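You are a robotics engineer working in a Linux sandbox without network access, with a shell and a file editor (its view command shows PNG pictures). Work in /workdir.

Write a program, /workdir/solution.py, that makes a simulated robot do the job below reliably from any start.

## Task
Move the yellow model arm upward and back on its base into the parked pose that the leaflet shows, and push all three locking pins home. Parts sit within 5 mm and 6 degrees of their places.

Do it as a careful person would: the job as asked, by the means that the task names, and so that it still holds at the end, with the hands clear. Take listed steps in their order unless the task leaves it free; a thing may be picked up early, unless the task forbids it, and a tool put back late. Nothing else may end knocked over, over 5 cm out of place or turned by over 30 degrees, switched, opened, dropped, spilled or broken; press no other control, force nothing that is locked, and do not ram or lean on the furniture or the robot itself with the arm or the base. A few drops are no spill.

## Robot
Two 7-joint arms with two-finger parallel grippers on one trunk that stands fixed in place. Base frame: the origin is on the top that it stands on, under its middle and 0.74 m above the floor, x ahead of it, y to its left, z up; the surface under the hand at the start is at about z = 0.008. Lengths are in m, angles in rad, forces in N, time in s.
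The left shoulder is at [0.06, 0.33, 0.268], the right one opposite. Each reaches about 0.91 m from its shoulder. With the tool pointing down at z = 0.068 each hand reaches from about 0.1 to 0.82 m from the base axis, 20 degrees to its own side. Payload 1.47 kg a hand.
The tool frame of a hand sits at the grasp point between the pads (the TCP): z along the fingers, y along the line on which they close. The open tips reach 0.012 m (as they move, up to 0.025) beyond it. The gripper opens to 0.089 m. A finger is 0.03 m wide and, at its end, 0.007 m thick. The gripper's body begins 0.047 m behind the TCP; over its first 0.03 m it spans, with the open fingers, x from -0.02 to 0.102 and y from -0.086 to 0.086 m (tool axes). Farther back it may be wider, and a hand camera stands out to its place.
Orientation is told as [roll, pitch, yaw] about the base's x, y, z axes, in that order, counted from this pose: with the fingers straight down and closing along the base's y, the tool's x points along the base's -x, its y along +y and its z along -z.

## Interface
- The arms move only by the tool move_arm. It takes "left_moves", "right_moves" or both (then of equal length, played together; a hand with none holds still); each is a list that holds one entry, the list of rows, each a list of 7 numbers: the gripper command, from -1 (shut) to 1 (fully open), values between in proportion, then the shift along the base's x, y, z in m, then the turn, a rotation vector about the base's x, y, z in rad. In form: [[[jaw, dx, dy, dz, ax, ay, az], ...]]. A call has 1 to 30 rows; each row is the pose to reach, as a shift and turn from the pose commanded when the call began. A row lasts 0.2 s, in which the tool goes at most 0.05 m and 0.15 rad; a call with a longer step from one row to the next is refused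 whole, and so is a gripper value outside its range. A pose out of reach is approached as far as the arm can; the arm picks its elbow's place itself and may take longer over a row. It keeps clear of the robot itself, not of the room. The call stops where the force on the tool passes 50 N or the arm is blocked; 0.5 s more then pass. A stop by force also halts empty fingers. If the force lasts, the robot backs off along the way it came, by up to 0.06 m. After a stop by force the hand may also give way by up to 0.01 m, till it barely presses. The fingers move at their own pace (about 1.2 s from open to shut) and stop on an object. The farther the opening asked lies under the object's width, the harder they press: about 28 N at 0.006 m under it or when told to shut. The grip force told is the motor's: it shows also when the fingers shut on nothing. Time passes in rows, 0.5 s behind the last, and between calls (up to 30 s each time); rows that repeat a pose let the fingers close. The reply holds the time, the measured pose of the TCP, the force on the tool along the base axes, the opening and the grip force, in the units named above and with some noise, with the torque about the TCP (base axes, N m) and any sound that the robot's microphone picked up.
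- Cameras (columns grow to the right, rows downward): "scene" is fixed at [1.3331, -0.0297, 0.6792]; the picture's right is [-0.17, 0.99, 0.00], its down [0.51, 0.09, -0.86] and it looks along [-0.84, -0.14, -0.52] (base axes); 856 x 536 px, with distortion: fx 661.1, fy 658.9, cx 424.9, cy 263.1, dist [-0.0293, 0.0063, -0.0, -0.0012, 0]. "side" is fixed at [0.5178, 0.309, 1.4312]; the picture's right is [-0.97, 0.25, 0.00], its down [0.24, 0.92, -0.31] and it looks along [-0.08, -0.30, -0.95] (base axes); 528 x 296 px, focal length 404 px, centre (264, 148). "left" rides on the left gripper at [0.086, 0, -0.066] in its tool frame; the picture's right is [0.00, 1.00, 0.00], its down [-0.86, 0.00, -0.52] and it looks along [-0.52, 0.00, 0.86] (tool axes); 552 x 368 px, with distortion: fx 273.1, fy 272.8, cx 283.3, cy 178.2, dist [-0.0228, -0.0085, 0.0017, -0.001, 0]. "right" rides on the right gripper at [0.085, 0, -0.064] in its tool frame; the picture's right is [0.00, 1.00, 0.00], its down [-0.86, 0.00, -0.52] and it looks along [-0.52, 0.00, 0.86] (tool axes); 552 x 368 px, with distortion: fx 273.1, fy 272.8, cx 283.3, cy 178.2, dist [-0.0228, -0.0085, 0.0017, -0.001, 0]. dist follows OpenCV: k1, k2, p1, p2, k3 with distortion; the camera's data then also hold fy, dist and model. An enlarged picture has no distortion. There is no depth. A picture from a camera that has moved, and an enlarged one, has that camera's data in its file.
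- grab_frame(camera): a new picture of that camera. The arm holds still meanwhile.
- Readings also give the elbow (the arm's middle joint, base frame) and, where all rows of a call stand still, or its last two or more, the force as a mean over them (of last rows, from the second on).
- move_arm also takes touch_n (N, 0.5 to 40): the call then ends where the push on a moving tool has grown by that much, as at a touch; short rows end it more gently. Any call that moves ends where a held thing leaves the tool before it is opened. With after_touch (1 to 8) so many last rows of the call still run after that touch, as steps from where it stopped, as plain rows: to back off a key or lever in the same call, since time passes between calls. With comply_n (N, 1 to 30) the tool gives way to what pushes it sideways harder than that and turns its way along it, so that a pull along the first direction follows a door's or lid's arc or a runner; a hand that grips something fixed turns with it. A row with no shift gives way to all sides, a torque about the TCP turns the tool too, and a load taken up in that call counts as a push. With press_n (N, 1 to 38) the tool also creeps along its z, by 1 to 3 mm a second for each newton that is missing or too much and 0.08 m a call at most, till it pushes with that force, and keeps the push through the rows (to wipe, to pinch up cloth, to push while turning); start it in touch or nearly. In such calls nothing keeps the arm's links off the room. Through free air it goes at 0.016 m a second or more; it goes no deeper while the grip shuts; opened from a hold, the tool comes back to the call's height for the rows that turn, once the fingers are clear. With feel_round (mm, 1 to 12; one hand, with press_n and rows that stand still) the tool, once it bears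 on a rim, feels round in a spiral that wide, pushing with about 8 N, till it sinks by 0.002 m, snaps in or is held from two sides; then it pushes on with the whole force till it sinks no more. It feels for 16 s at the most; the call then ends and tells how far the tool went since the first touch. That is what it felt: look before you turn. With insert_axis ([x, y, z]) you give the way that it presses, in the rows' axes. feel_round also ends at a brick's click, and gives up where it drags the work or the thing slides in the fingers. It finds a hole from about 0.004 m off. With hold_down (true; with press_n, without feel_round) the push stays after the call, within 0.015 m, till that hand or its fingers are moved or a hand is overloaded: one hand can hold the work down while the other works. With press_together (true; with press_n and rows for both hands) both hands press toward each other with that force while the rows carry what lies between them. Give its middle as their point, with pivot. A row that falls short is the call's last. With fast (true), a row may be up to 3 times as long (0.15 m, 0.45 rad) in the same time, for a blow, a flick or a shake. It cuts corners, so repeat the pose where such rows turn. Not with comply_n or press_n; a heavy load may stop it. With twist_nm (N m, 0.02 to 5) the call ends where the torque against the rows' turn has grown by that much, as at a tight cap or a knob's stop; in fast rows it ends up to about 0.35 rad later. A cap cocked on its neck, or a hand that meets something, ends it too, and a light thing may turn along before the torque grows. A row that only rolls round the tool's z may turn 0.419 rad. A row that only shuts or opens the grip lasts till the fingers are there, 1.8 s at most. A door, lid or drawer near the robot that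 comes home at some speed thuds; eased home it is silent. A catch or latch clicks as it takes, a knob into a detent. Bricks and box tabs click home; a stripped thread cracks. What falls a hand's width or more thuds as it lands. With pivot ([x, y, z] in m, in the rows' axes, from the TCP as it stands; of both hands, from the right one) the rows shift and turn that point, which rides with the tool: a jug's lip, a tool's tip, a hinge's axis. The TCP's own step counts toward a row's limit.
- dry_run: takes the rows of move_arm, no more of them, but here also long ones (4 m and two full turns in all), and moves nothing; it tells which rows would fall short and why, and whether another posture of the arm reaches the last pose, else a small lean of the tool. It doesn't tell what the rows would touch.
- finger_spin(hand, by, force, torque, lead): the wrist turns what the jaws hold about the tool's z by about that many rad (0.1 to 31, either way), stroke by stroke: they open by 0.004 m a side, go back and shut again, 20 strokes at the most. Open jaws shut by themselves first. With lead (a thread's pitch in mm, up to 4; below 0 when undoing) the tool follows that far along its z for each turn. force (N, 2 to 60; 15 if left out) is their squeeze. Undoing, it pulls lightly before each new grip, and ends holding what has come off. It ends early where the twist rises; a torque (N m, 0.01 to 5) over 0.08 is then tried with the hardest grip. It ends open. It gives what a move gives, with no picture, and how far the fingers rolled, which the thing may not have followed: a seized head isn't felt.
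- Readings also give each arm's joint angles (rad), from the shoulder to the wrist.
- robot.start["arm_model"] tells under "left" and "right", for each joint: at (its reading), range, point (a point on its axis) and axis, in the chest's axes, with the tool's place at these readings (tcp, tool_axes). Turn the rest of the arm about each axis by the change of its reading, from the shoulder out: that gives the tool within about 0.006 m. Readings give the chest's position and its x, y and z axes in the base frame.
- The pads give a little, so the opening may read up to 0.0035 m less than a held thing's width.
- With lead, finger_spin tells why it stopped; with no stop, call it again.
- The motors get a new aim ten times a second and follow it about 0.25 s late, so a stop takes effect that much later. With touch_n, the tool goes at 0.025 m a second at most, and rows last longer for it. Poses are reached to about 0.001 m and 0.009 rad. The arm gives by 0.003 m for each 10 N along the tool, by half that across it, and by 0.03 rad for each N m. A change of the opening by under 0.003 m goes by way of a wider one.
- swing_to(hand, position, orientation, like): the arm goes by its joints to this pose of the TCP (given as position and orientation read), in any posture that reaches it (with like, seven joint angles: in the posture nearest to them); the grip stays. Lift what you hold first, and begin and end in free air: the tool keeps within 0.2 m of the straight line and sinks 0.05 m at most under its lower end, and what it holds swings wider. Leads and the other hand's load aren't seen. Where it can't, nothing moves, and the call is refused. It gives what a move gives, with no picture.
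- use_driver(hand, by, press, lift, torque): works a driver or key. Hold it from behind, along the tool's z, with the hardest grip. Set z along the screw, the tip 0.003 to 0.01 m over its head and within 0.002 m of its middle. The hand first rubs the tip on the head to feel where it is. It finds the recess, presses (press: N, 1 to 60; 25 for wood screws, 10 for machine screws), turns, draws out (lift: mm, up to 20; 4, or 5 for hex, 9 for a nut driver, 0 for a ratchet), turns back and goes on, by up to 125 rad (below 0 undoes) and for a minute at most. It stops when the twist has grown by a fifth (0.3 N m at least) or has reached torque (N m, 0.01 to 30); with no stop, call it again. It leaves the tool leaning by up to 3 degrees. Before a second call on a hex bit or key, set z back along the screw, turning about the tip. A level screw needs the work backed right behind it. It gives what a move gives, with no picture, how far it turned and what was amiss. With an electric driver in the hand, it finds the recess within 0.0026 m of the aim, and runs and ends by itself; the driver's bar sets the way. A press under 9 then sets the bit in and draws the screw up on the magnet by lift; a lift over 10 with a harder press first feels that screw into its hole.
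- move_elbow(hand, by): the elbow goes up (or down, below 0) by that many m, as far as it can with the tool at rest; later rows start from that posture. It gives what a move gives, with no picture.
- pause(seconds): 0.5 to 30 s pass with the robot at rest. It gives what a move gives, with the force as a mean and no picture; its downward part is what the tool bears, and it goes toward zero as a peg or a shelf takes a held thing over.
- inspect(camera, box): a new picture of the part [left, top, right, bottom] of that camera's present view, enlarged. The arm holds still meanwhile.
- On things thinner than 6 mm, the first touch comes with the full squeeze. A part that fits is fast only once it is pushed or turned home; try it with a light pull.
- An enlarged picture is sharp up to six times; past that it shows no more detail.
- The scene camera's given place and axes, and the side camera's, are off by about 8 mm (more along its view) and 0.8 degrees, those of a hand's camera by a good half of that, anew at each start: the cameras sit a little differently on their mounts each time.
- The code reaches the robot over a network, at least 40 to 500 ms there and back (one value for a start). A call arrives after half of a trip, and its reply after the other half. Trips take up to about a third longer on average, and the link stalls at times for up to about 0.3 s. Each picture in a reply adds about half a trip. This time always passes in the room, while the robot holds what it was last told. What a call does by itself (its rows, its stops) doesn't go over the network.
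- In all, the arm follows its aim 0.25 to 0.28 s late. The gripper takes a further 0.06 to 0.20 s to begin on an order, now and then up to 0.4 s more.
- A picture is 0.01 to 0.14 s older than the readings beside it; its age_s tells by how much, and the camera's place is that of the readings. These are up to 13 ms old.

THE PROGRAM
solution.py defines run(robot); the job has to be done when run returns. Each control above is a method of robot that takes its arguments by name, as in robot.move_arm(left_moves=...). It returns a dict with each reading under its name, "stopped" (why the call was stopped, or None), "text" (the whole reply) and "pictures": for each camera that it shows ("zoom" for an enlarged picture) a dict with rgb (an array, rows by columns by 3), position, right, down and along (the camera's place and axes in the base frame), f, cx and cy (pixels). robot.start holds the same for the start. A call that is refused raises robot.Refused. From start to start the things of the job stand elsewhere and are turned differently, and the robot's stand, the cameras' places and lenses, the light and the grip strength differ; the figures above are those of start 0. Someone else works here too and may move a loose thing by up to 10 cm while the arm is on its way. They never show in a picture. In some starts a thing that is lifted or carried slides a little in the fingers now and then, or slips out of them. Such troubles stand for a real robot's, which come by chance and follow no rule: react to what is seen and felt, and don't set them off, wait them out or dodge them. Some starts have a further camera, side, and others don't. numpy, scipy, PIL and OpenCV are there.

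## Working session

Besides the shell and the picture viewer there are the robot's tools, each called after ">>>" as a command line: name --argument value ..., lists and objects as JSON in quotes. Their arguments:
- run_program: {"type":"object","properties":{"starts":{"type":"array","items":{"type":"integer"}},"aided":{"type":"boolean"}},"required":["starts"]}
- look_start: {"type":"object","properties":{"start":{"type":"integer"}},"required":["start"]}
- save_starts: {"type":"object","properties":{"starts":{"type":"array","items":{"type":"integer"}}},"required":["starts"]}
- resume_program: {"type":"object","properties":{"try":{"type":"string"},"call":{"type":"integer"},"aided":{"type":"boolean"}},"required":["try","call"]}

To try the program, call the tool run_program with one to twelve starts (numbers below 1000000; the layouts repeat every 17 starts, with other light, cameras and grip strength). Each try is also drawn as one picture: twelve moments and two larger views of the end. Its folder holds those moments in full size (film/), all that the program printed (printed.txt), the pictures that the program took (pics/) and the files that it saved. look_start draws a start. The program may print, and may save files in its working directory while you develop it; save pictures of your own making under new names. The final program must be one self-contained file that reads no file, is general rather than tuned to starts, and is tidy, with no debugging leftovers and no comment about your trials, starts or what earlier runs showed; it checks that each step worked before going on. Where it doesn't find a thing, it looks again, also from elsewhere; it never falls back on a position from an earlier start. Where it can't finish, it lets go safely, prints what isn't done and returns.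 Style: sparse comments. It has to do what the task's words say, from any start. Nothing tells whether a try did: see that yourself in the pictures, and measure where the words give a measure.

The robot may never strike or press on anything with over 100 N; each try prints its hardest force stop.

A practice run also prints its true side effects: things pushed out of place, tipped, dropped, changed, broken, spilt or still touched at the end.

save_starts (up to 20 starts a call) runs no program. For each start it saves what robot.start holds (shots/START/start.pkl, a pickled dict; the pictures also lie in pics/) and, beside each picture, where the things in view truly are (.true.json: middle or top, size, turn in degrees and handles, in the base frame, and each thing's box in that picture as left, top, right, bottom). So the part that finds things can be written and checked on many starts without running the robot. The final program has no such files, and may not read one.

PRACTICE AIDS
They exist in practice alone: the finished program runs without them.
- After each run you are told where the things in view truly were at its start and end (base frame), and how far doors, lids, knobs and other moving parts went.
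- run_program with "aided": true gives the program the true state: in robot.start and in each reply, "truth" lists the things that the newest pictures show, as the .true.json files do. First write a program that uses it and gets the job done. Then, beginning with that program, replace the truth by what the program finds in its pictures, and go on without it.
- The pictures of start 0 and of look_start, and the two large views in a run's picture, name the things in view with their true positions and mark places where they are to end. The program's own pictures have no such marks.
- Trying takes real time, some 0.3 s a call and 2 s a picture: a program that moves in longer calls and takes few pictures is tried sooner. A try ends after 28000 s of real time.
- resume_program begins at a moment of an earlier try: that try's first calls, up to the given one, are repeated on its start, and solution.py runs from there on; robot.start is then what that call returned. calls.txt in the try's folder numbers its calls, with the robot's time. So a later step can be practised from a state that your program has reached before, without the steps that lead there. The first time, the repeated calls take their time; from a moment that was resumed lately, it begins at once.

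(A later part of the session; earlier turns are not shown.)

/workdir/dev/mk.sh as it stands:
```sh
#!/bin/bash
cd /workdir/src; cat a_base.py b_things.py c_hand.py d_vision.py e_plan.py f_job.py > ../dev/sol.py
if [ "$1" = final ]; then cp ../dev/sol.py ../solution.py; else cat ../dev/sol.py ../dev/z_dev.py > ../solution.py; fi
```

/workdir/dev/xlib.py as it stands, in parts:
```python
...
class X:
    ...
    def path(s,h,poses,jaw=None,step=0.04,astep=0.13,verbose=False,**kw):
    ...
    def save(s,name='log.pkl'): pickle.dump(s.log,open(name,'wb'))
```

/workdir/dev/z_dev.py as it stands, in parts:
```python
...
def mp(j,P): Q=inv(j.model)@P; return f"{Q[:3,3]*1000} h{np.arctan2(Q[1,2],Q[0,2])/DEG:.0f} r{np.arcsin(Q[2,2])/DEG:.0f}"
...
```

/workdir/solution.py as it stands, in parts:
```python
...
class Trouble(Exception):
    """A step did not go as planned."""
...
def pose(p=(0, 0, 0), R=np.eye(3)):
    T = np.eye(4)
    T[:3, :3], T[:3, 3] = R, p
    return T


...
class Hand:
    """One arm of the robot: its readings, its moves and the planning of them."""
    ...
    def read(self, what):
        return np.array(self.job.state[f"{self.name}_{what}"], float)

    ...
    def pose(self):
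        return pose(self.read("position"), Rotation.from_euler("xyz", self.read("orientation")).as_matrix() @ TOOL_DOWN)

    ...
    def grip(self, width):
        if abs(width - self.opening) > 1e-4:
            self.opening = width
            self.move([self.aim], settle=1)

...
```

>>> run_program --starts '[2024,2025,2026,2027,2028]'

```text
start 2024: the program ran to its end; ended at 415 s after 223 calls; force stops 0; side effects: none; picture: runs/037_start2024/film.png
truly, at the start (base frame, m): locking pin middle [0.093, 0.069, 0.009], turned 43.0 degrees; locking pin middle [0.279, 0.127, 0.009], turned -32.0 degrees; locking pin middle [0.143, -0.119, 0.009], turned 45.0 degrees; model upper arm middle [0.389, -0.12, 0.172], turned to -55.0 degrees (shut -55.0, open 18.0); model forearm middle [0.468, -0.174, 0.196], turned to -98.0 degrees (shut -148.0, open -60.0); model turret middle [0.319, -0.121, 0.1], turned to 28.0 degrees (shut -40.0, open 60.0); model wrist middle [0.522, -0.162, 0.08], turned to -27.0 degrees (shut -50.0, open 35.0); locking pin rack middle [0.191, 0.092, 0.017], turned 135.0 degrees
truly, at the end (base frame, m): locking pin middle [0.328, -0.097, 0.157], turned 138.0 degrees; locking pin middle [0.325, -0.04, 0.062], turned -80.0 degrees; locking pin middle [0.304, -0.073, 0.26], turned 135.0 degrees; model upper arm middle [0.317, -0.087, 0.201], turned to 18.3 degrees (shut -55.0, open 18.0); locking pin rack middle [0.191, 0.092, 0.017], turned 135.0 degrees; model forearm middle [0.294, -0.105, 0.268], turned to -148.3 degrees (shut -148.0, open -60.0); model turret middle [0.316, -0.118, 0.1], turned to -0.0 degrees (shut -40.0, open 60.0); model wrist middle [0.386, -0.158, 0.197], turned to 34.3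 degrees (shut -50.0, open 35.0); leaflet middle [0.556, -0.602, 0.133], turned 151.0 degrees
truly, parts that move: model upper arm turns from -55 (shut) to 18 (open) degrees: -55 at the start, -55 to 18.3 on the way, 18.3 at the end; model forearm turns from -148 (shut) to -60 (open) degrees: -98 at the start, -148.3 to -98 on the way, -148.3 at the end; model turret turns from -40 (shut) to 60 (open) degrees: 28 at the start, -0.2 to 29.7 on the way, -0 at the end; model wrist turns from -50 (shut) to 35 (open) degrees: -27 at the start, -27.2 to 35.3 on the way, 34.3 at the end
The model arm is parked and its three pins are home.

start 2025: the program ran to its end; ended at 321 s after 175 calls; force stops 0; side effects: none; picture: runs/037_start2025/film.png
truly, at the start (base frame, m): locking pin middle [0.127, 0.049, 0.009], turned 72.0 degrees; locking pin middle [0.254, 0.169, 0.009], turned 29.0 degrees; locking pin middle [0.33, 0.127, 0.009], turned 28.0 degrees; model upper arm middle [0.389, -0.12, 0.172], turned to -55.0 degrees (shut -55.0, open 18.0); model forearm middle [0.468, -0.174, 0.196], turned to -98.0 degrees (shut -148.0, open -60.0); model turret middle [0.319, -0.121, 0.1], turned to 28.0 degrees (shut -40.0, open 60.0); model wrist middle [0.522, -0.162, 0.08], turned to -27.0 degrees (shut -50.0, open 35.0); locking pin rack middle [0.191, 0.092, 0.017], turned 135.0 degrees
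truly, at the end (base frame, m): locking pin middle [0.304, -0.073, 0.26], turned 135.0 degrees; locking pin middle [0.328, -0.097, 0.157], turned 137.0 degrees; locking pin middle [0.325, -0.039, 0.062], turned -86.0 degrees; model upper arm middle [0.317, -0.087, 0.201], turned to 18.3 degrees (shut -55.0, open 18.0); locking pin rack middle [0.191, 0.092, 0.017], turned 135.0 degrees; model forearm middle [0.294, -0.105, 0.268], turned to -148.3 degrees (shut -148.0, open -60.0); model turret middle [0.316, -0.118, 0.1], turned to 0.1 degrees (shut -40.0, open 60.0); model wrist middle [0.386, -0.158, 0.197], turned to 33.8 degrees (shut -50.0, open 35.0); leaflet middle [0.461, -0.607, 0.133], turned 131.0 degrees
truly, parts that move: model upper arm turns from -55 (shut) to 18 (open) degrees: -55 at the start, -55 to 18.3 on the way, 18.3 at the end; model forearm turns from -148 (shut) to -60 (open) degrees: -98 at the start, -148.3 to -98 on the way, -148.3 at the end; model turret turns from -40 (shut) to 60 (open) degrees: 28 at the start, 0.1 to 29.7 on the way, 0.1 at the end; model wrist turns from -50 (shut) to 35 (open) degrees: -27 at the start, -27.2 to 35.3 on the way, 33.8 at the end
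The model arm is parked and its three pins are home.

start 2026: the program ran to its end; ended at 599 s after 318 calls; force stops 0; side effects: none; picture: runs/037_start2026/film.png
truly, at the start (base frame, m): locking pin middle [0.108, -0.1, 0.009], turned -162.0 degrees; locking pin middle [0.276, 0.113, 0.009], turned -139.0 degrees; locking pin middle [0.272, 0.002, 0.009], turned -44.0 degrees; model upper arm middle [0.389, -0.12, 0.172], turned to -55.0 degrees (shut -55.0, open 18.0); model forearm middle [0.468, -0.174, 0.196], turned to -98.0 degrees (shut -148.0, open -60.0); model turret middle [0.319, -0.121, 0.1], turned to 28.0 degrees (shut -40.0, open 60.0); model wrist middle [0.522, -0.162, 0.08], turned to -27.0 degrees (shut -50.0, open 35.0); locking pin rack middle [0.191, 0.092, 0.017], turned 135.0 degrees
truly, at the end (base frame, m): locking pin middle [0.304, -0.073, 0.26], turned -43.0 degrees; locking pin middle [0.325, -0.039, 0.062], turned -66.0 degrees; locking pin middle [0.328, -0.097, 0.157], turned 134.0 degrees; model upper arm middle [0.317, -0.087, 0.201], turned to 18.3 degrees (shut -55.0, open 18.0); locking pin rack middle [0.191, 0.092, 0.017], turned 135.0 degrees; model forearm middle [0.294, -0.105, 0.268], turned to -148.3 degrees (shut -148.0, open -60.0); model turret middle [0.316, -0.118, 0.1], turned to -0.0 degrees (shut -40.0, open 60.0); model wrist middle [0.386, -0.158, 0.197], turned to 33.8 degrees (shut -50.0, open 35.0); leaflet middle [0.308, -0.642, 0.133], turned 116.0 degrees
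truly, parts that move: model upper arm turns from -55 (shut) to 18 (open) degrees: -55 at the start, -55 to 18.3 on the way, 18.3 at the end; model forearm turns from -148 (shut) to -60 (open) degrees: -98 at the start, -148.3 to -98 on the way, -148.3 at the end; model turret turns from -40 (shut) to 60 (open) degrees: 28 at the start, -0.2 to 29.5 on the way, -0 at the end; model wrist turns from -50 (shut) to 35 (open) degrees: -27 at the start, -27.2 to 35.3 on the way, 33.8 at the end
the left hand was stopped: stopped in row 3 (left hand): the held thing left the tool; the commanded pose is now the measured one
the left hand was stopped: stopped in row 19 (left hand): the held thing left the tool; the commanded pose is now the measured one
The model arm is parked and its three pins are home.

start 2027: the program ran to its end; ended at 381 s after 240 calls; force stops 0; side effects: none; picture: runs/037_start2027/film.png
truly, at the start (base frame, m): locking pin middle [0.279, 0.178, 0.009], turned 88.0 degrees; locking pin middle [0.162, 0.223, 0.009], turned -167.0 degrees; locking pin middle [0.121, 0.01, 0.009], turned -134.0 degrees; model upper arm middle [0.389, -0.12, 0.172], turned to -55.0 degrees (shut -55.0, open 18.0); model forearm middle [0.468, -0.174, 0.196], turned to -98.0 degrees (shut -148.0, open -60.0); model turret middle [0.319, -0.121, 0.1], turned to 28.0 degrees (shut -40.0, open 60.0); model wrist middle [0.522, -0.162, 0.08], turned to -27.0 degrees (shut -50.0, open 35.0); locking pin rack middle [0.191, 0.092, 0.017], turned 135.0 degrees
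truly, at the end (base frame, m): locking pin middle [0.325, -0.039, 0.062], turned -82.0 degrees; locking pin middle [0.328, -0.097, 0.157], turned 135.0 degrees; locking pin middle [0.304, -0.073, 0.26], turned 135.0 degrees; model upper arm middle [0.317, -0.087, 0.201], turned to 18.3 degrees (shut -55.0, open 18.0); model forearm middle [0.294, -0.105, 0.268], turned to -148.3 degrees (shut -148.0, open -60.0); model wrist middle [0.386, -0.158, 0.197], turned to 34.3 degrees (shut -50.0, open 35.0); model turret middle [0.316, -0.118, 0.1], turned to 0.1 degrees (shut -40.0, open 60.0); locking pin rack middle [0.191, 0.092, 0.017], turned 135.0 degrees; leaflet middle [0.607, -0.629, 0.133], turned 140.0 degrees
truly, parts that move: model upper arm turns from -55 (shut) to 18 (open) degrees: -55 at the start, -55 to 18.3 on the way, 18.3 at the end; model forearm turns from -148 (shut) to -60 (open) degrees: -98 at the start, -148.3 to -98 on the way, -148.3 at the end; model turret turns from -40 (shut) to 60 (open) degrees: 28 at the start, 0.1 to 29.2 on the way, 0.1 at the end; model wrist turns from -50 (shut) to 35 (open) degrees: -27 at the start, -27.6 to 35.1 on the way, 34.3 at the end
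The model arm is parked and its three pins are home.

start 2028: the program ran to its end; ended at 353 s after 211 calls; force stops 0; side effects: none; picture: runs/037_start2028/film.png
truly, at the start (base frame, m): locking pin middle [0.193, -0.123, 0.009], turned -65.0 degrees; locking pin middle [0.277, 0.203, 0.009], turned -3.0 degrees; locking pin middle [0.37, 0.019, 0.009], turned -58.0 degrees; model upper arm middle [0.46, -0.19, 0.172], turned to -55.0 degrees (shut -55.0, open 18.0); model turret middle [0.39, -0.192, 0.1], turned to 28.0 degrees (shut -40.0, open 60.0); model forearm middle [0.538, -0.245, 0.196], turned to -98.0 degrees (shut -148.0, open -60.0); model wrist middle [0.593, -0.233, 0.08], turned to -27.0 degrees (shut -50.0, open 35.0); locking pin rack middle [0.177, -0.047, 0.017], turned 116.0 degrees
truly, at the end (base frame, m): locking pin middle [0.374, -0.144, 0.26], turned 135.0 degrees; locking pin middle [0.398, -0.168, 0.157], turned 137.0 degrees; locking pin middle [0.396, -0.111, 0.062], turned -54.0 degrees; model upper arm middle [0.388, -0.158, 0.201], turned to 18.3 degrees (shut -55.0, open 18.0); model forearm middle [0.364, -0.175, 0.268], turned to -148.3 degrees (shut -148.0, open -60.0); model turret middle [0.387, -0.188, 0.1], turned to 0.1 degrees (shut -40.0, open 60.0); model wrist middle [0.456, -0.228, 0.197], turned to 34.5 degrees (shut -50.0, open 35.0); locking pin rack middle [0.177, -0.047, 0.017], turned 116.0 degrees; leaflet middle [0.668, -0.671, 0.133], turned 116.0 degrees
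truly, parts that move: model upper arm turns from -55 (shut) to 18 (open) degrees: -55 at the start, -55 to 18.3 on the way, 18.3 at the end; model turret turns from -40 (shut) to 60 (open) degrees: 28 at the start, 0.1 to 29.6 on the way, 0.1 at the end; model forearm turns from -148 (shut) to -60 (open) degrees: -98 at the start, -148.3 to -98 on the way, -148.3 at the end; model wrist turns from -50 (shut) to 35 (open) degrees: -27 at the start, -27.2 to 35.3 on the way, 34.5 at the end
the fingers did not close on the pin
The model arm is parked and its three pins are home.
```

View /workdir/runs/036_start2021/film.png

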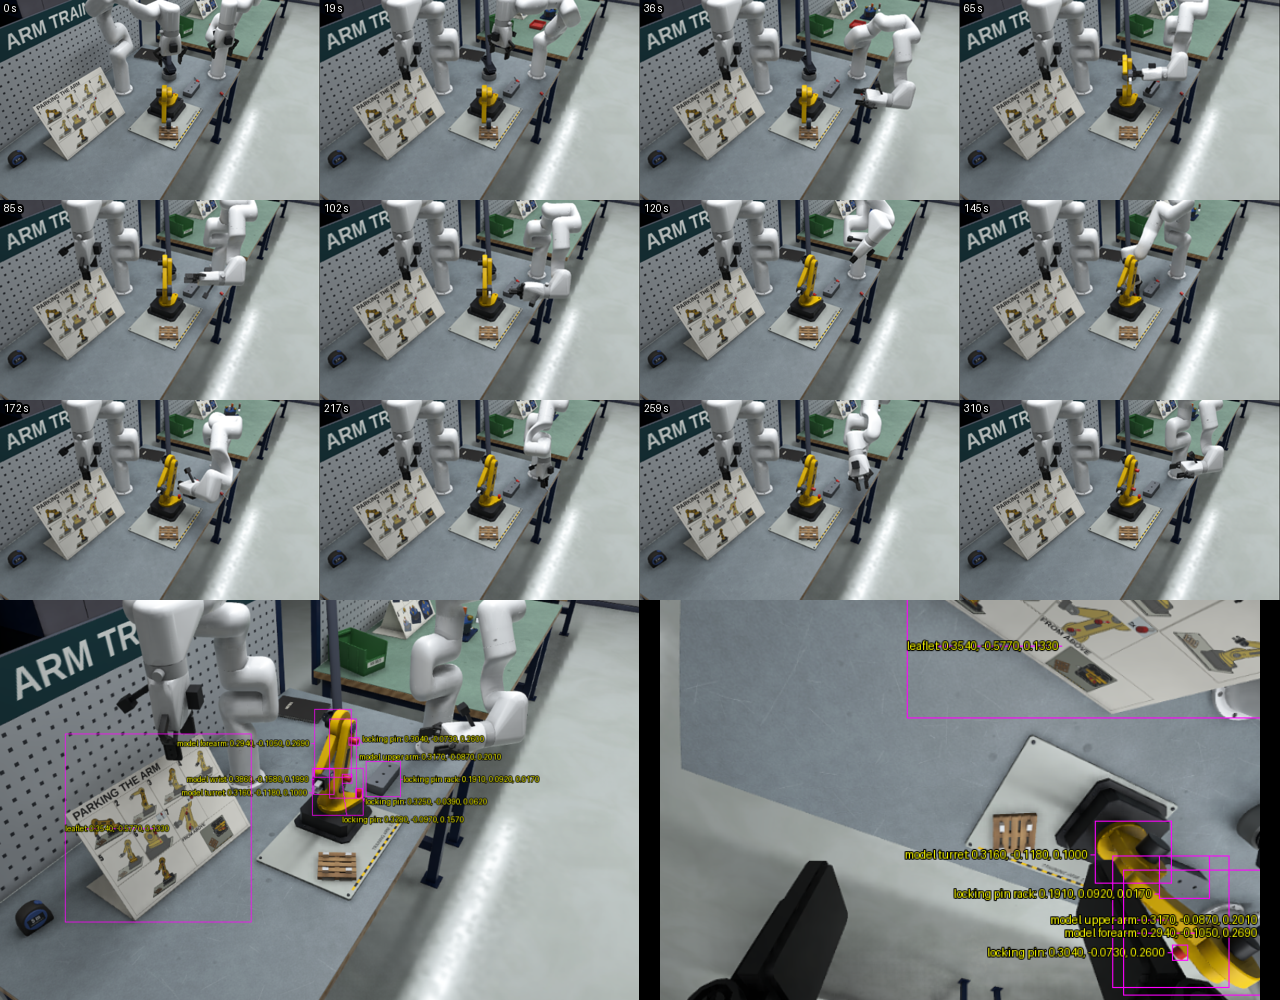

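```bash
cd /workdir; cmp solution.py dev/final_v3.py && echo final; python3 - <<'E'
from PIL import Image, ImageDraw
import glob,os
runs=sorted(glob.glob('runs/03[567]_start*'))
W,H=200,133
S=Image.new('RGB',(W*8,H*9))
for i,r in enumerate(runs):
    z=sorted(glob.glob(r+'/pics/*.png'),key=lambda f:int(os.path.basename(f).split('_')[0]))[-5:-1]
    for k,f in enumerate(z):
        im=Image.open(f).convert('RGB').resize((W,H)); ImageDraw.Draw(im).text((3,3),r[-4:],fill=(255,255,255)); S.paste(im,((i%2*4+k)*W,i//2*H))
S.save('/tmp/s.png')
E
```

```text
final
```

View /tmp/s.png

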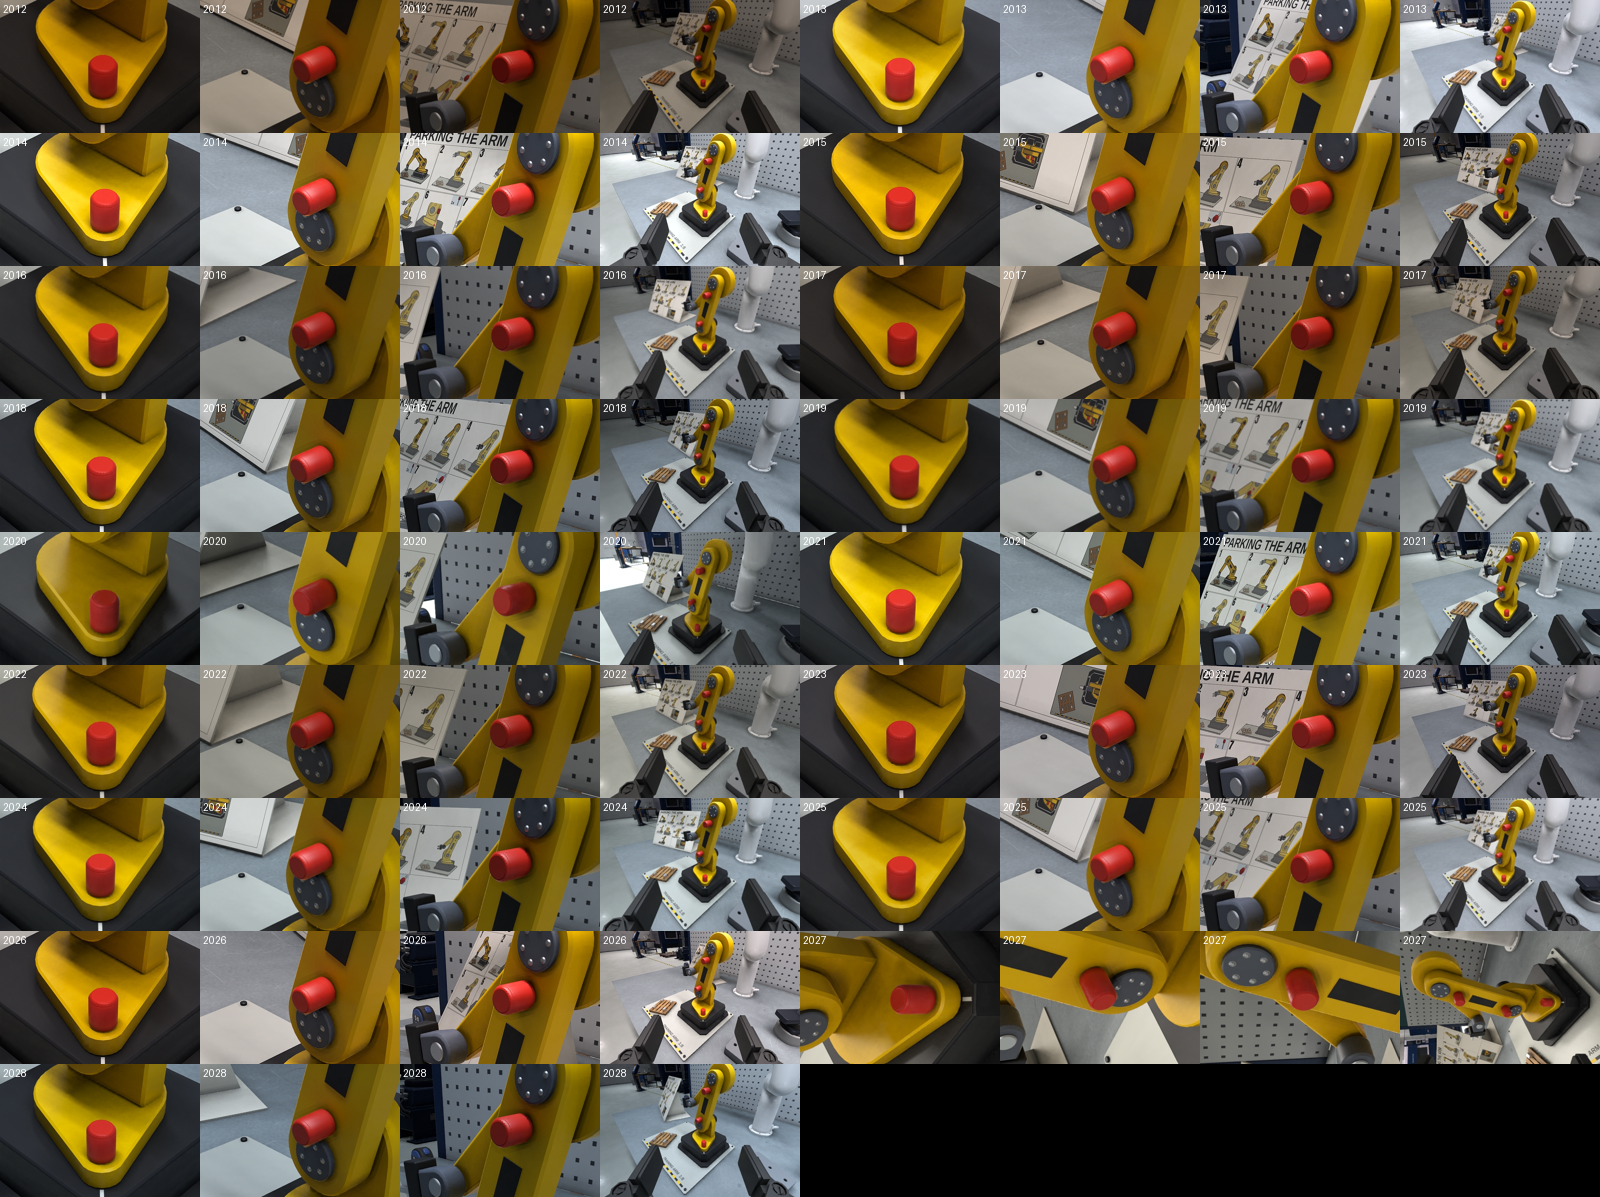

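```bash
cd /workdir; cat > dev/z_drop2.py <<'E'

_go=Hand.go; DROPPED=set()
def go(self,poses,**k):
    j=self.job; index=len(j.entered)
    if 'truth' in j.robot.start and self.held is not None and len(poses)==11 and index not in DROPPED:
        DROPPED.add(index); rng=np.random.default_rng(int(j.state['time_s']*10)); n=int(len(poses)*rng.uniform(.0,.8))+1
        _go(self,poses[:n],**k); print('DROP',index,mp(j,self.pose@self.held)); w=self.opening; self.grip(self.width+rng.choice([.002,.012])); self.grip(w)
        raise Trouble('dropped for practice')
    return _go(self,poses,**k)
Hand.go=go
E
dev/mk.sh; cat dev/z_drop2.py >> solution.py; python3 -c "import ast;ast.parse(open('solution.py').read())"
```

```text
(no output)
```

>>> run_program --starts '[35,38,40,42,47]' --aided true

```text
start 35: the program ran to its end; ended at 594 s after 285 calls; force stops 0; side effects: none; picture: runs/038_start35/film.png
truly, at the start (base frame, m): locking pin middle [0.093, 0.069, 0.009], turned 43.0 degrees; locking pin middle [0.279, 0.127, 0.009], turned -32.0 degrees; locking pin middle [0.143, -0.119, 0.009], turned 45.0 degrees; model upper arm middle [0.389, -0.12, 0.172], turned to -55.0 degrees (shut -55.0, open 18.0); model forearm middle [0.468, -0.174, 0.196], turned to -98.0 degrees (shut -148.0, open -60.0); model turret middle [0.319, -0.121, 0.1], turned to 28.0 degrees (shut -40.0, open 60.0); model wrist middle [0.522, -0.162, 0.08], turned to -27.0 degrees (shut -50.0, open 35.0); locking pin rack middle [0.191, 0.092, 0.017], turned 135.0 degrees
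truly, at the end (base frame, m): locking pin middle [0.328, -0.097, 0.157], turned 136.0 degrees; locking pin middle [0.325, -0.04, 0.062], turned -87.0 degrees; locking pin middle [0.304, -0.073, 0.26], turned 136.0 degrees; model upper arm middle [0.317, -0.087, 0.201], turned to 18.3 degrees (shut -55.0, open 18.0); model forearm middle [0.294, -0.105, 0.268], turned to -148.3 degrees (shut -148.0, open -60.0); model wrist middle [0.386, -0.158, 0.197], turned to 34.5 degrees (shut -50.0, open 35.0); model turret middle [0.316, -0.118, 0.1], turned to 0.0 degrees (shut -40.0, open 60.0); locking pin rack middle [0.191, 0.092, 0.017], turned 135.0 degrees; leaflet middle [0.556, -0.602, 0.133], turned 151.0 degrees
truly, parts that move: model upper arm turns from -55 (shut) to 18 (open) degrees: -55 at the start, -55 to 18.3 on the way, 18.3 at the end; model forearm turns from -148 (shut) to -60 (open) degrees: -98 at the start, -148.3 to -98 on the way, -148.3 at the end; model turret turns from -40 (shut) to 60 (open) degrees: 28 at the start, 0 to 29.2 on the way, 0 at the end; model wrist turns from -50 (shut) to 35 (open) degrees: -27 at the start, -27.2 to 35.3 on the way, 34.5 at the end
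DROP 0 [-175.5  111.5   69.2] h68 r-35
dropped for practice
DROP 1 [-231.4   59.    69.2] h179 r1
dropped for practice
DROP 2 [-122.9 -118.5   70.2] h-162 r0
dropped for practice
   REFUSED left [1.257, -0.222, 0.202, 2.351, 0.607, 0.665, -1.892] -> [1.04, -0.31, 0.11, 2.01, 0.34, 0.62, -1.87] [0.254, -0.18, 0.484] it found no 
The model arm is parked and its three pins are home.

start 38: the program ran to its end; ended at 521 s after 286 calls; force stops 0; side effects: none; picture: runs/038_start38/film.png
truly, at the start (base frame, m): locking pin middle [0.279, 0.178, 0.009], turned 88.0 degrees; locking pin middle [0.162, 0.223, 0.009], turned -167.0 degrees; locking pin middle [0.121, 0.01, 0.009], turned -134.0 degrees; model upper arm middle [0.389, -0.12, 0.172], turned to -55.0 degrees (shut -55.0, open 18.0); model forearm middle [0.468, -0.174, 0.196], turned to -98.0 degrees (shut -148.0, open -60.0); model turret middle [0.319, -0.121, 0.1], turned to 28.0 degrees (shut -40.0, open 60.0); model wrist middle [0.522, -0.162, 0.08], turned to -27.0 degrees (shut -50.0, open 35.0); locking pin rack middle [0.191, 0.092, 0.017], turned 135.0 degrees
truly, at the end (base frame, m): locking pin middle [0.325, -0.04, 0.062], turned -106.0 degrees; locking pin middle [0.304, -0.073, 0.26], turned 134.0 degrees; locking pin middle [0.328, -0.097, 0.157], turned -45.0 degrees; model forearm middle [0.294, -0.105, 0.268], turned to -148.3 degrees (shut -148.0, open -60.0); model upper arm middle [0.317, -0.087, 0.201], turned to 18.3 degrees (shut -55.0, open 18.0); model wrist middle [0.386, -0.158, 0.197], turned to 34.3 degrees (shut -50.0, open 35.0); model turret middle [0.316, -0.118, 0.1], turned to -0.0 degrees (shut -40.0, open 60.0); locking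 pin rack middle [0.191, 0.092, 0.017], turned 135.0 degrees; leaflet middle [0.607, -0.629, 0.133], turned 140.0 degrees
truly, parts that move: model upper arm turns from -55 (shut) to 18 (open) degrees: -55 at the start, -55 to 18.3 on the way, 18.3 at the end; model forearm turns from -148 (shut) to -60 (open) degrees: -98 at the start, -148.3 to -98 on the way, -148.3 at the end; model turret turns from -40 (shut) to 60 (open) degrees: 28 at the start, -0.2 to 30 on the way, -0 at the end; model wrist turns from -50 (shut) to 35 (open) degrees: -27 at the start, -28.2 to 35.1 on the way, 34.3 at the end
DROP 0 [-191.2  140.5   69.6] h125 r-26
dropped for practice
DROP 1 [-353.2  133.6   67.5] h-21 r-0
dropped for practice
the fingers did not close on the pin
DROP 2 [-324.3  129.4   68.9] h-40 r0
dropped for practice
The model arm is parked and its three pins are home.

start 40: the program ran to its end; ended at 473 s after 307 calls; force stops 0; side effects: none; picture: runs/038_start40/film.png
truly, at the start (base frame, m): locking pin middle [0.21, -0.11, 0.009], turned -68.0 degrees; locking pin middle [0.357, 0.025, 0.009], turned 32.0 degrees; locking pin middle [0.129, -0.022, 0.009], turned -168.0 degrees; model upper arm middle [0.46, -0.19, 0.172], turned to -55.0 degrees (shut -55.0, open 18.0); model forearm middle [0.538, -0.245, 0.196], turned to -98.0 degrees (shut -148.0, open -60.0); model turret middle [0.39, -0.192, 0.1], turned to 28.0 degrees (shut -40.0, open 60.0); locking pin rack middle [0.262, 0.021, 0.017], turned 135.0 degrees; model wrist middle [0.593, -0.233, 0.08], turned to -27.0 degrees (shut -50.0, open 35.0)
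truly, at the end (base frame, m): locking pin middle [0.374, -0.144, 0.26], turned -48.0 degrees; locking pin middle [0.396, -0.111, 0.062], turned -17.0 degrees; locking pin middle [0.398, -0.168, 0.157], turned -46.0 degrees; model upper arm middle [0.388, -0.158, 0.201], turned to 18.3 degrees (shut -55.0, open 18.0); locking pin rack middle [0.262, 0.021, 0.017], turned 135.0 degrees; model forearm middle [0.364, -0.175, 0.268], turned to -148.3 degrees (shut -148.0, open -60.0); model turret middle [0.387, -0.188, 0.1], turned to 0.1 degrees (shut -40.0, open 60.0); model wrist middle [0.456, -0.228, 0.198], turned to 34.6 degrees (shut -50.0, open 35.0); leaflet middle [0.5, -0.677, 0.133], turned 133.0 degrees
truly, parts that move: model upper arm turns from -55 (shut) to 18 (open) degrees: -55 at the start, -55 to 18.3 on the way, 18.3 at the end; model forearm turns from -148 (shut) to -60 (open) degrees: -98 at the start, -148.3 to -98 on the way, -148.3 at the end; model turret turns from -40 (shut) to 60 (open) degrees: 28 at the start, -0 to 29.5 on the way, 0.1 at the end; model wrist turns from -50 (shut) to 35 (open) degrees: -27 at the start, -27.3 to 35.1 on the way, 34.6 at the end
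DROP 0 [-170.2  108.9  102.9] h119 r-46
dropped for practice
   REFUSED left [0.784, 0.073, 0.311, 1.969, -0.082, 1.817, 0.094] -> [1.17, 0.4, 0.22, 1.91, -0.06, 1.43, 0.07] [0.136, -0.054, 0.098] it found no wa
   REFUSED left [1.173, 0.049, 0.138, 1.831, -0.126, 1.508, 0.133] -> [1.17, 0.4, 0.22, 1.91, -0.06, 1.43, 0.07] [0.136, -0.054, 0.098] it found no wa
   REFUSED left [1.55, 0.269, -0.073, 2.023, -0.302, 2.117, 0.316] -> [1.17, 0.4, 0.22, 1.91, -0.06, 1.43, 0.07] [0.136, -0.054, 0.098] it found no wa
   REFUSED left [0.911, 0.34, 0.424, 1.993, -0.269, 1.073, 0.108] -> [1.17, 0.4, 0.22, 1.91, -0.06, 1.43, 0.07] [0.136, -0.054, 0.098] it found no way
   REFUSED left [1.086, 0.421, 0.241, 1.859, -0.134, 1.318, 0.78] -> [1.17, 0.4, 0.22, 1.91, -0.06, 1.43, 0.07] [0.136, -0.054, 0.098] it found no way
   REFUSED left [0.963, 0.468, 0.215, 1.372, 0.37, 1.379, 0.18] -> [1.17, 0.4, 0.22, 1.91, -0.06, 1.43, 0.07] [0.136, -0.054, 0.098] it found no way t
the left arm would not swing
   REFUSED left [0.511, 0.262, 0.719, 2.155, -0.164, 1.372, -2.724] -> [0.63, 0.56, 0.85, 1.9, -0.32, 1.48, -2.84] [0.136, -0.054, 0.098] it found no 
   REFUSED left [0.419, 0.204, 1.0, 1.819, -0.145, 1.653, -2.627] -> [0.63, 0.56, 0.85, 1.9, -0.32, 1.48, -2.84] [0.136, -0.054, 0.098] it found no wa
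   REFUSED left [0.326, 0.592, 0.867, 2.244, -0.23, 2.182, -2.672] -> [0.63, 0.56, 0.85, 1.9, -0.32, 1.48, -2.84] [0.136, -0.054, 0.098] it found no w
   REFUSED left [0.511, 0.483, 0.911, 1.705, -0.145, 1.323, -2.389] -> [0.63, 0.56, 0.85, 1.9, -0.32, 1.48, -2.84] [0.136, -0.054, 0.098] it found no 
   REFUSED left [0.911, 0.257, 0.428, 1.676, 0.016, 1.641, -2.89] -> [0.63, 0.56, 0.85, 1.9, -0.32, 1.48, -2.84] [0.136, -0.054, 0.098] it found no wa
   REFUSED left [0.515, 0.658, 0.895, 1.314, 0.124, 1.555, -2.815] -> [0.63, 0.56, 0.85, 1.9, -0.32, 1.48, -2.84] [0.136, -0.054, 0.098] it found no w
the left arm would not swing
DROP 1 [-308.2  -21.5   69.3] h-53 r1
dropped for practice
DROP 2 [-140.2   43.2   69.2] h136 r-0
dropped for practice
The model arm is parked and its three pins are home.

start 42: the program ran to its end; ended at 465 s after 264 calls; force stops 0; side effects: none; picture: runs/038_start42/film.png
truly, at the start (base frame, m): locking pin middle [0.16, -0.072, 0.009], turned -138.0 degrees; locking pin middle [0.168, 0.254, 0.009], turned -142.0 degrees; locking pin middle [0.263, 0.168, 0.009], turned 57.0 degrees; model upper arm middle [0.389, -0.12, 0.172], turned to -55.0 degrees (shut -55.0, open 18.0); model forearm middle [0.468, -0.174, 0.196], turned to -98.0 degrees (shut -148.0, open -60.0); model turret middle [0.319, -0.121, 0.1], turned to 28.0 degrees (shut -40.0, open 60.0); model wrist middle [0.522, -0.162, 0.08], turned to -27.0 degrees (shut -50.0, open 35.0); locking pin rack middle [0.191, 0.092, 0.017], turned 135.0 degrees
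truly, at the end (base frame, m): locking pin middle [0.304, -0.073, 0.26], turned 135.0 degrees; locking pin middle [0.328, -0.097, 0.157], turned 135.0 degrees; locking pin middle [0.325, -0.04, 0.062], turned -25.0 degrees; model upper arm middle [0.317, -0.087, 0.201], turned to 18.3 degrees (shut -55.0, open 18.0); locking pin rack middle [0.191, 0.092, 0.017], turned 135.0 degrees; model forearm middle [0.294, -0.105, 0.268], turned to -148.3 degrees (shut -148.0, open -60.0); model turret middle [0.316, -0.118, 0.1], turned to 0.0 degrees (shut -40.0, open 60.0); model wrist middle [0.386, -0.158, 0.197], turned to 34.1 degrees (shut -50.0, open 35.0); leaflet middle [0.368, -0.61, 0.133], turned 138.0 degrees
truly, parts that move: model upper arm turns from -55 (shut) to 18 (open) degrees: -55 at the start, -55 to 18.3 on the way, 18.3 at the end; model forearm turns from -148 (shut) to -60 (open) degrees: -98 at the start, -148.3 to -98 on the way, -148.3 at the end; model turret turns from -40 (shut) to 60 (open) degrees: 28 at the start, -0.3 to 29.1 on the way, 0 at the end; model wrist turns from -50 (shut) to 35 (open) degrees: -27 at the start, -27.7 to 34.8 on the way, 34.1 at the end
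DROP 0 [-123.3   86.6  108. ] h60 r-63
dropped for practice
DROP 1 [-265.3  143.3   69.2] h51 r-0
dropped for practice
DROP 2 [-170.7  -41.3   69.3] h-29 r0
dropped for practice
The model arm is parked and its three pins are home.

start 47: the program ran to its end; ended at 786 s after 444 calls; force stops 0; side effects: none; picture: runs/038_start47/film.png
truly, at the start (base frame, m): locking pin middle [0.221, -0.104, 0.009], turned 111.0 degrees; locking pin middle [0.131, -0.016, 0.009], turned 58.0 degrees; locking pin middle [0.248, -0.05, 0.009], turned 80.0 degrees; model forearm middle [0.538, -0.245, 0.196], turned to -98.0 degrees (shut -148.0, open -60.0); model upper arm middle [0.46, -0.19, 0.172], turned to -55.0 degrees (shut -55.0, open 18.0); model turret middle [0.39, -0.192, 0.1], turned to 28.0 degrees (shut -40.0, open 60.0); model wrist middle [0.593, -0.233, 0.08], turned to -27.0 degrees (shut -50.0, open 35.0); locking pin rack middle [0.262, 0.021, 0.017], turned 135.0 degrees; leaflet middle [0.482, -0.636, 0.133], turned 133.0 degrees
truly, at the end (base frame, m): locking pin middle [0.396, -0.111, 0.062], turned -131.0 degrees; locking pin middle [0.374, -0.144, 0.26], turned -47.0 degrees; locking pin middle [0.398, -0.168, 0.157], turned 126.0 degrees; model upper arm middle [0.388, -0.158, 0.201], turned to 18.3 degrees (shut -55.0, open 18.0); locking pin rack middle [0.262, 0.021, 0.017], turned 135.0 degrees; model forearm middle [0.364, -0.175, 0.268], turned to -148.3 degrees (shut -148.0, open -60.0); model turret middle [0.387, -0.188, 0.1], turned to 0.1 degrees (shut -40.0, open 60.0); model wrist middle [0.456, -0.228, 0.197], turned to 34.6 degrees (shut -50.0, open 35.0); leaflet middle [0.482, -0.636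, 0.133], turned 133.0 degrees
truly, parts that move: model forearm turns from -148 (shut) to -60 (open) degrees: -98 at the start, -148.3 to -98 on the way, -148.3 at the end; model upper arm turns from -55 (shut) to 18 (open) degrees: -55 at the start, -55 to 18.3 on the way, 18.3 at the end; model turret turns from -40 (shut) to 60 (open) degrees: 28 at the start, 0.1 to 29.8 on the way, 0.1 at the end; model wrist turns from -50 (shut) to 35 (open) degrees: -27 at the start, -27.2 to 35.2 on the way, 34.6 at the end
DROP 0 [-121.7   87.   126.8] h120 r-63
dropped for practice
DROP 1 [-73.8 115.9 121.5] h-91 r-0
dropped for practice
no hand gets at a loose pin
no hand gets at a loose pin
DROP 2 [-173.5  119.8   74.5] h-124 r-0
dropped for practice
The model arm is parked and its three pins are home.
```

```bash
cd /workdir; dev/mk.sh final; cmp solution.py dev/final_v3.py && echo "final restored"; cut -c1-165 runs/038_start47/trace.txt | sed -n '/^DROP 1/,/^DROP 2/p' | grep -v "joints off\|guarded\|held:" | head -90
```

```text
final restored
DROP 1 [-73.8 115.9 121.5] h-91 r-0
dropped for practice
[231 384s cpu0.2] measure_pin left  [-88.7  99.4  17. ] h-112 r-1 err [-0.5  0.9  1.3] tilt 89.2/83 yaw 34.4
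[231 384s cpu0.4] scan left  pins 2 rack [-240.2   49.6]
   grasp left [-88.7  99.4  17. ] h-112 r-1 tilt 20 way [-0.9  0.   0.3] roll 0 open 0.026 cost 0.46 [ 0.7  0.4 -0.1  1.8  0.4  1.1  0.9]
[238 393s cpu0.8] measure_pin left  [-93.   92.1  10.4] h-108 r-0 err [-7.9 -2.8 -5. ] tilt 89.7/83 yaw 38.9
[238 393s cpu1.0] scan left  pins 2 rack [-240.    51.1]
[238 393s cpu1.0] pick left  False w 0.0261
[244 401s cpu0.2] measure_pin left  [-85.1  99.3  10.1] h-112 r-2 err [ 2.1 -1.9 -5.9] tilt 88.4/83 yaw 34.8
[244 401s cpu0.4] scan left  pins 2 rack [-240.   50.]
[248 408s cpu0.9] shift_pin 1  
[258 448s cpu0.2] measure_pin left  [-193.1    6.6    9.4] h-132 r-1 err [0.5 0.7 1.8] tilt 89.4/83 yaw 4.6
[259 448s cpu0.2] measure_pin left  [-70.5 112.9   9.9] h-116 r-1 err [21.5 -1.3 -5.8] tilt 89.0/83 yaw 30.8
[259 448s cpu0.6] scan left  pins 2 rack [-240.6   48.8]
[263 459s cpu0.7] slide left  
[263 459s cpu29.5] nudge_pin  
[269 464s cpu0.2] measure_pin left  [-85.3  99.2  10.3] h-112 r-2 err [ 1.9 -1.9 -5.7] tilt 88.3/83 yaw 34.8
[270 464s cpu0.2] measure_pin left  [-162.2  -16.     9.4] h-137 r1 err [0.3 0.8 0.3] tilt 89.3/90 yaw -0.3
[270 464s cpu0.5] scan left  pins 2 rack [-240.3   49.6]
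   grasp left [-162.2  -16.     9.4] h-137 r1 tilt 0 way [1. 0. 0.] roll 0 open 0.032 cost 0.28 [ 0.8  0.1  0.3  2.2 -0.   0.8 -2. ]
[277 475s cpu0.2] measure_pin left  [-161.8  -16.9    9.4] h-137 r1 err [-0.1 -0.2  0.2] tilt 89.4/90 yaw 0.0
[277 475s cpu0.3] scan left  pins 2 rack [-240.2   49. ]
[283 484s cpu0.4] pick left  True w 0.0176
[288 495s cpu0.0] lay_down left  
[288 495s cpu2.5] shift_pin 1  
[292 497s cpu0.2] measure_pin left  [-239.5  139.8    9.4] h-135 r-1 err [ 0.1  0.8 -0.4] tilt 89.1/90 yaw -0.3
[292 497s cpu0.5] scan left  pins 2 rack [-240.4   49.5]
   grasp left [-239.5  139.8    9.4] h-135 r-1 tilt 20 way [-0.9  0.   0.3] roll 0 open 0.032 cost 0.00 [ 0.7  0.1 -0.1  2.3  0.2  1.1  0.5]
[299 506s cpu0.2] measure_pin left  [-239.4  139.5    9.4] h-135 r-2 err [ 0.   0.4 -0.6] tilt 88.4/90 yaw -0.2
[299 506s cpu0.4] scan left  pins 2 rack [-239.9   50.1]
[305 515s cpu0.5] pick left  True w 0.0178
[311 530s cpu0.2] insert 1  depth 28.5 psi 300
[315 540s cpu0.0] push_home 1  
[319 544s cpu0.3] scan left  pins 1 rack [-239.8   49.7]
[323 552s cpu0.4] shift_pin 2  
[323 552s cpu106.9] nudge_pin  
no hand gets at a loose pin
[329 588s cpu0.2] measure_pin left  [-85.4  99.   10.3] h-112 r-2 err [ 1.7 -2.  -5.7] tilt 88.4/83 yaw 34.8
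[329 588s cpu0.3] scan left  pins 1 rack [-240.3   49.4]
[333 596s cpu0.3] shift_pin 2  
[333 596s cpu99.4] nudge_pin  
no hand gets at a loose pin
[339 632s cpu0.2] measure_pin left  [-88.7  99.4  17. ] h-113 r-0 err [-0.5  0.9  1.5] tilt 89.6/83 yaw 34.1
[339 632s cpu0.4] scan left  pins 1 rack [-240.2   49.6]
   grasp left [-88.7  99.4  17. ] h-113 r-0 tilt 20 way [-0.9  0.   0.3] roll 6 open 0.026 cost 0.60 [ 0.7  0.3 -0.1  1.9  0.4  1.   0.7]
[346 642s cpu0.7] measure_pin left  [-91.9  92.5  10.1] h0 r90 err [12.8  6.7 16.7] tilt 0.0/83 yaw 12.0
[346 642s cpu0.9] scan left  pins 1 rack [-240.   51.]
[346 642s cpu1.0] pick left  False w 0.0262
[352 650s cpu0.2] measure_pin left  [-88.8  99.3  17. ] h-113 r-0 err [-0.6  0.9  1.5] tilt 89.6/83 yaw 34.1
[352 650s cpu0.4] scan left  pins 1 rack [-240.3   49.6]
   grasp left [-88.8  99.3  17. ] h-113 r-0 tilt 30 way [-0.9  0.   0.5] roll 0 open 0.026 cost 0.76 [0.5 0.6 0.  1.6 0.4 1.3 0.8]
[358 658s cpu0.7] measure_pin left  None
[358 658s cpu0.9] scan left  pins 0 rack [-239.1   51.4]
[358 658s cpu1.0] pick left  False w 0.0262
[364 666s cpu0.2] measure_pin left  [-88.9  99.5  17. ] h-113 r-0 err [-0.5  1.1  1.5] tilt 89.6/83 yaw 34.2
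[364 666s cpu0.5] scan left  pins 1 rack [-240.1   49.8]
   grasp left [-88.9  99.5  17. ] h-113 r-0 tilt 20 way [-0.9  0.   0.3] roll 0 open 0.026 cost 0.46 [ 0.7  0.4 -0.1  1.8  0.4  1.1  0.8]
[370 674s cpu0.7] measure_pin left  [-92.   92.5  10.1] h0 r90 err [12.7  6.6 16.8] tilt 0.0/83 yaw 12.0
[370 674s cpu0.9] scan left  pins 1 rack [-239.5   51.1]
[370 674s cpu1.0] pick left  False w 0.0262
[376 682s cpu0.2] measure_pin left  [-88.6  99.4  17. ] h-113 r-0 err [-0.4  0.9  1.5] tilt 89.7/83 yaw 34.1
[376 682s cpu0.4] scan left  pins 1 rack [-239.6   49.5]
   grasp left [-88.6  99.4  17. ] h-113 r-0 tilt 10 way [-1.   0.   0.2] roll 6 open 0.026 cost 0.80 [0.6 0.3 0.1 2.1 0.2 0.8 1. ]
[382 690s cpu0.7] measure_pin left  [-91.4  94.1  11.3] h0 r90 err [14.3  7.4 17.9] tilt 0.0/83 yaw 12.0
[382 690s cpu0.9] scan left  pins 1 rack [-239.8   51.7]
[382 690s cpu0.9] pick left  False w 0.0262
[388 698s cpu0.2] measure_pin left  [-88.7  99.4  17. ] h-113 r-0 err [-0.5  0.9  1.6] tilt 89.8/83 yaw 34.1
[388 698s cpu0.4] scan left  pins 1 rack [-240.    49.7]
   grasp left [-88.7  99.4  17. ] h-113 r-0 tilt 35 way [0.8 0.  0.6] roll 0 open 0.032 cost 0.81 [ 0.3  0.7  0.3  1.6  0.3  1.3 -2.3]
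[395 707s cpu0.2] measure_pin left  [-89.   99.6  17. ] h-109 r-4 err [0.1 0.1 0.2] tilt 86.4/83 yaw 37.7
[395 707s cpu0.3] scan left  pins 1 rack [-240.    49.7]
[401 716s cpu0.4] pick left  True w 0.0176
DROP 2 [-173.5  119.8   74.5] h-124 r-0
```

```bash
cd /workdir; cmp solution.py dev/final_v3.py && echo same; wc solution.py; ls runs | tail -5
```

```text
same
 1900 11546 92754 solution.py
038_start35
038_start38
038_start40
038_start42
038_start47
```

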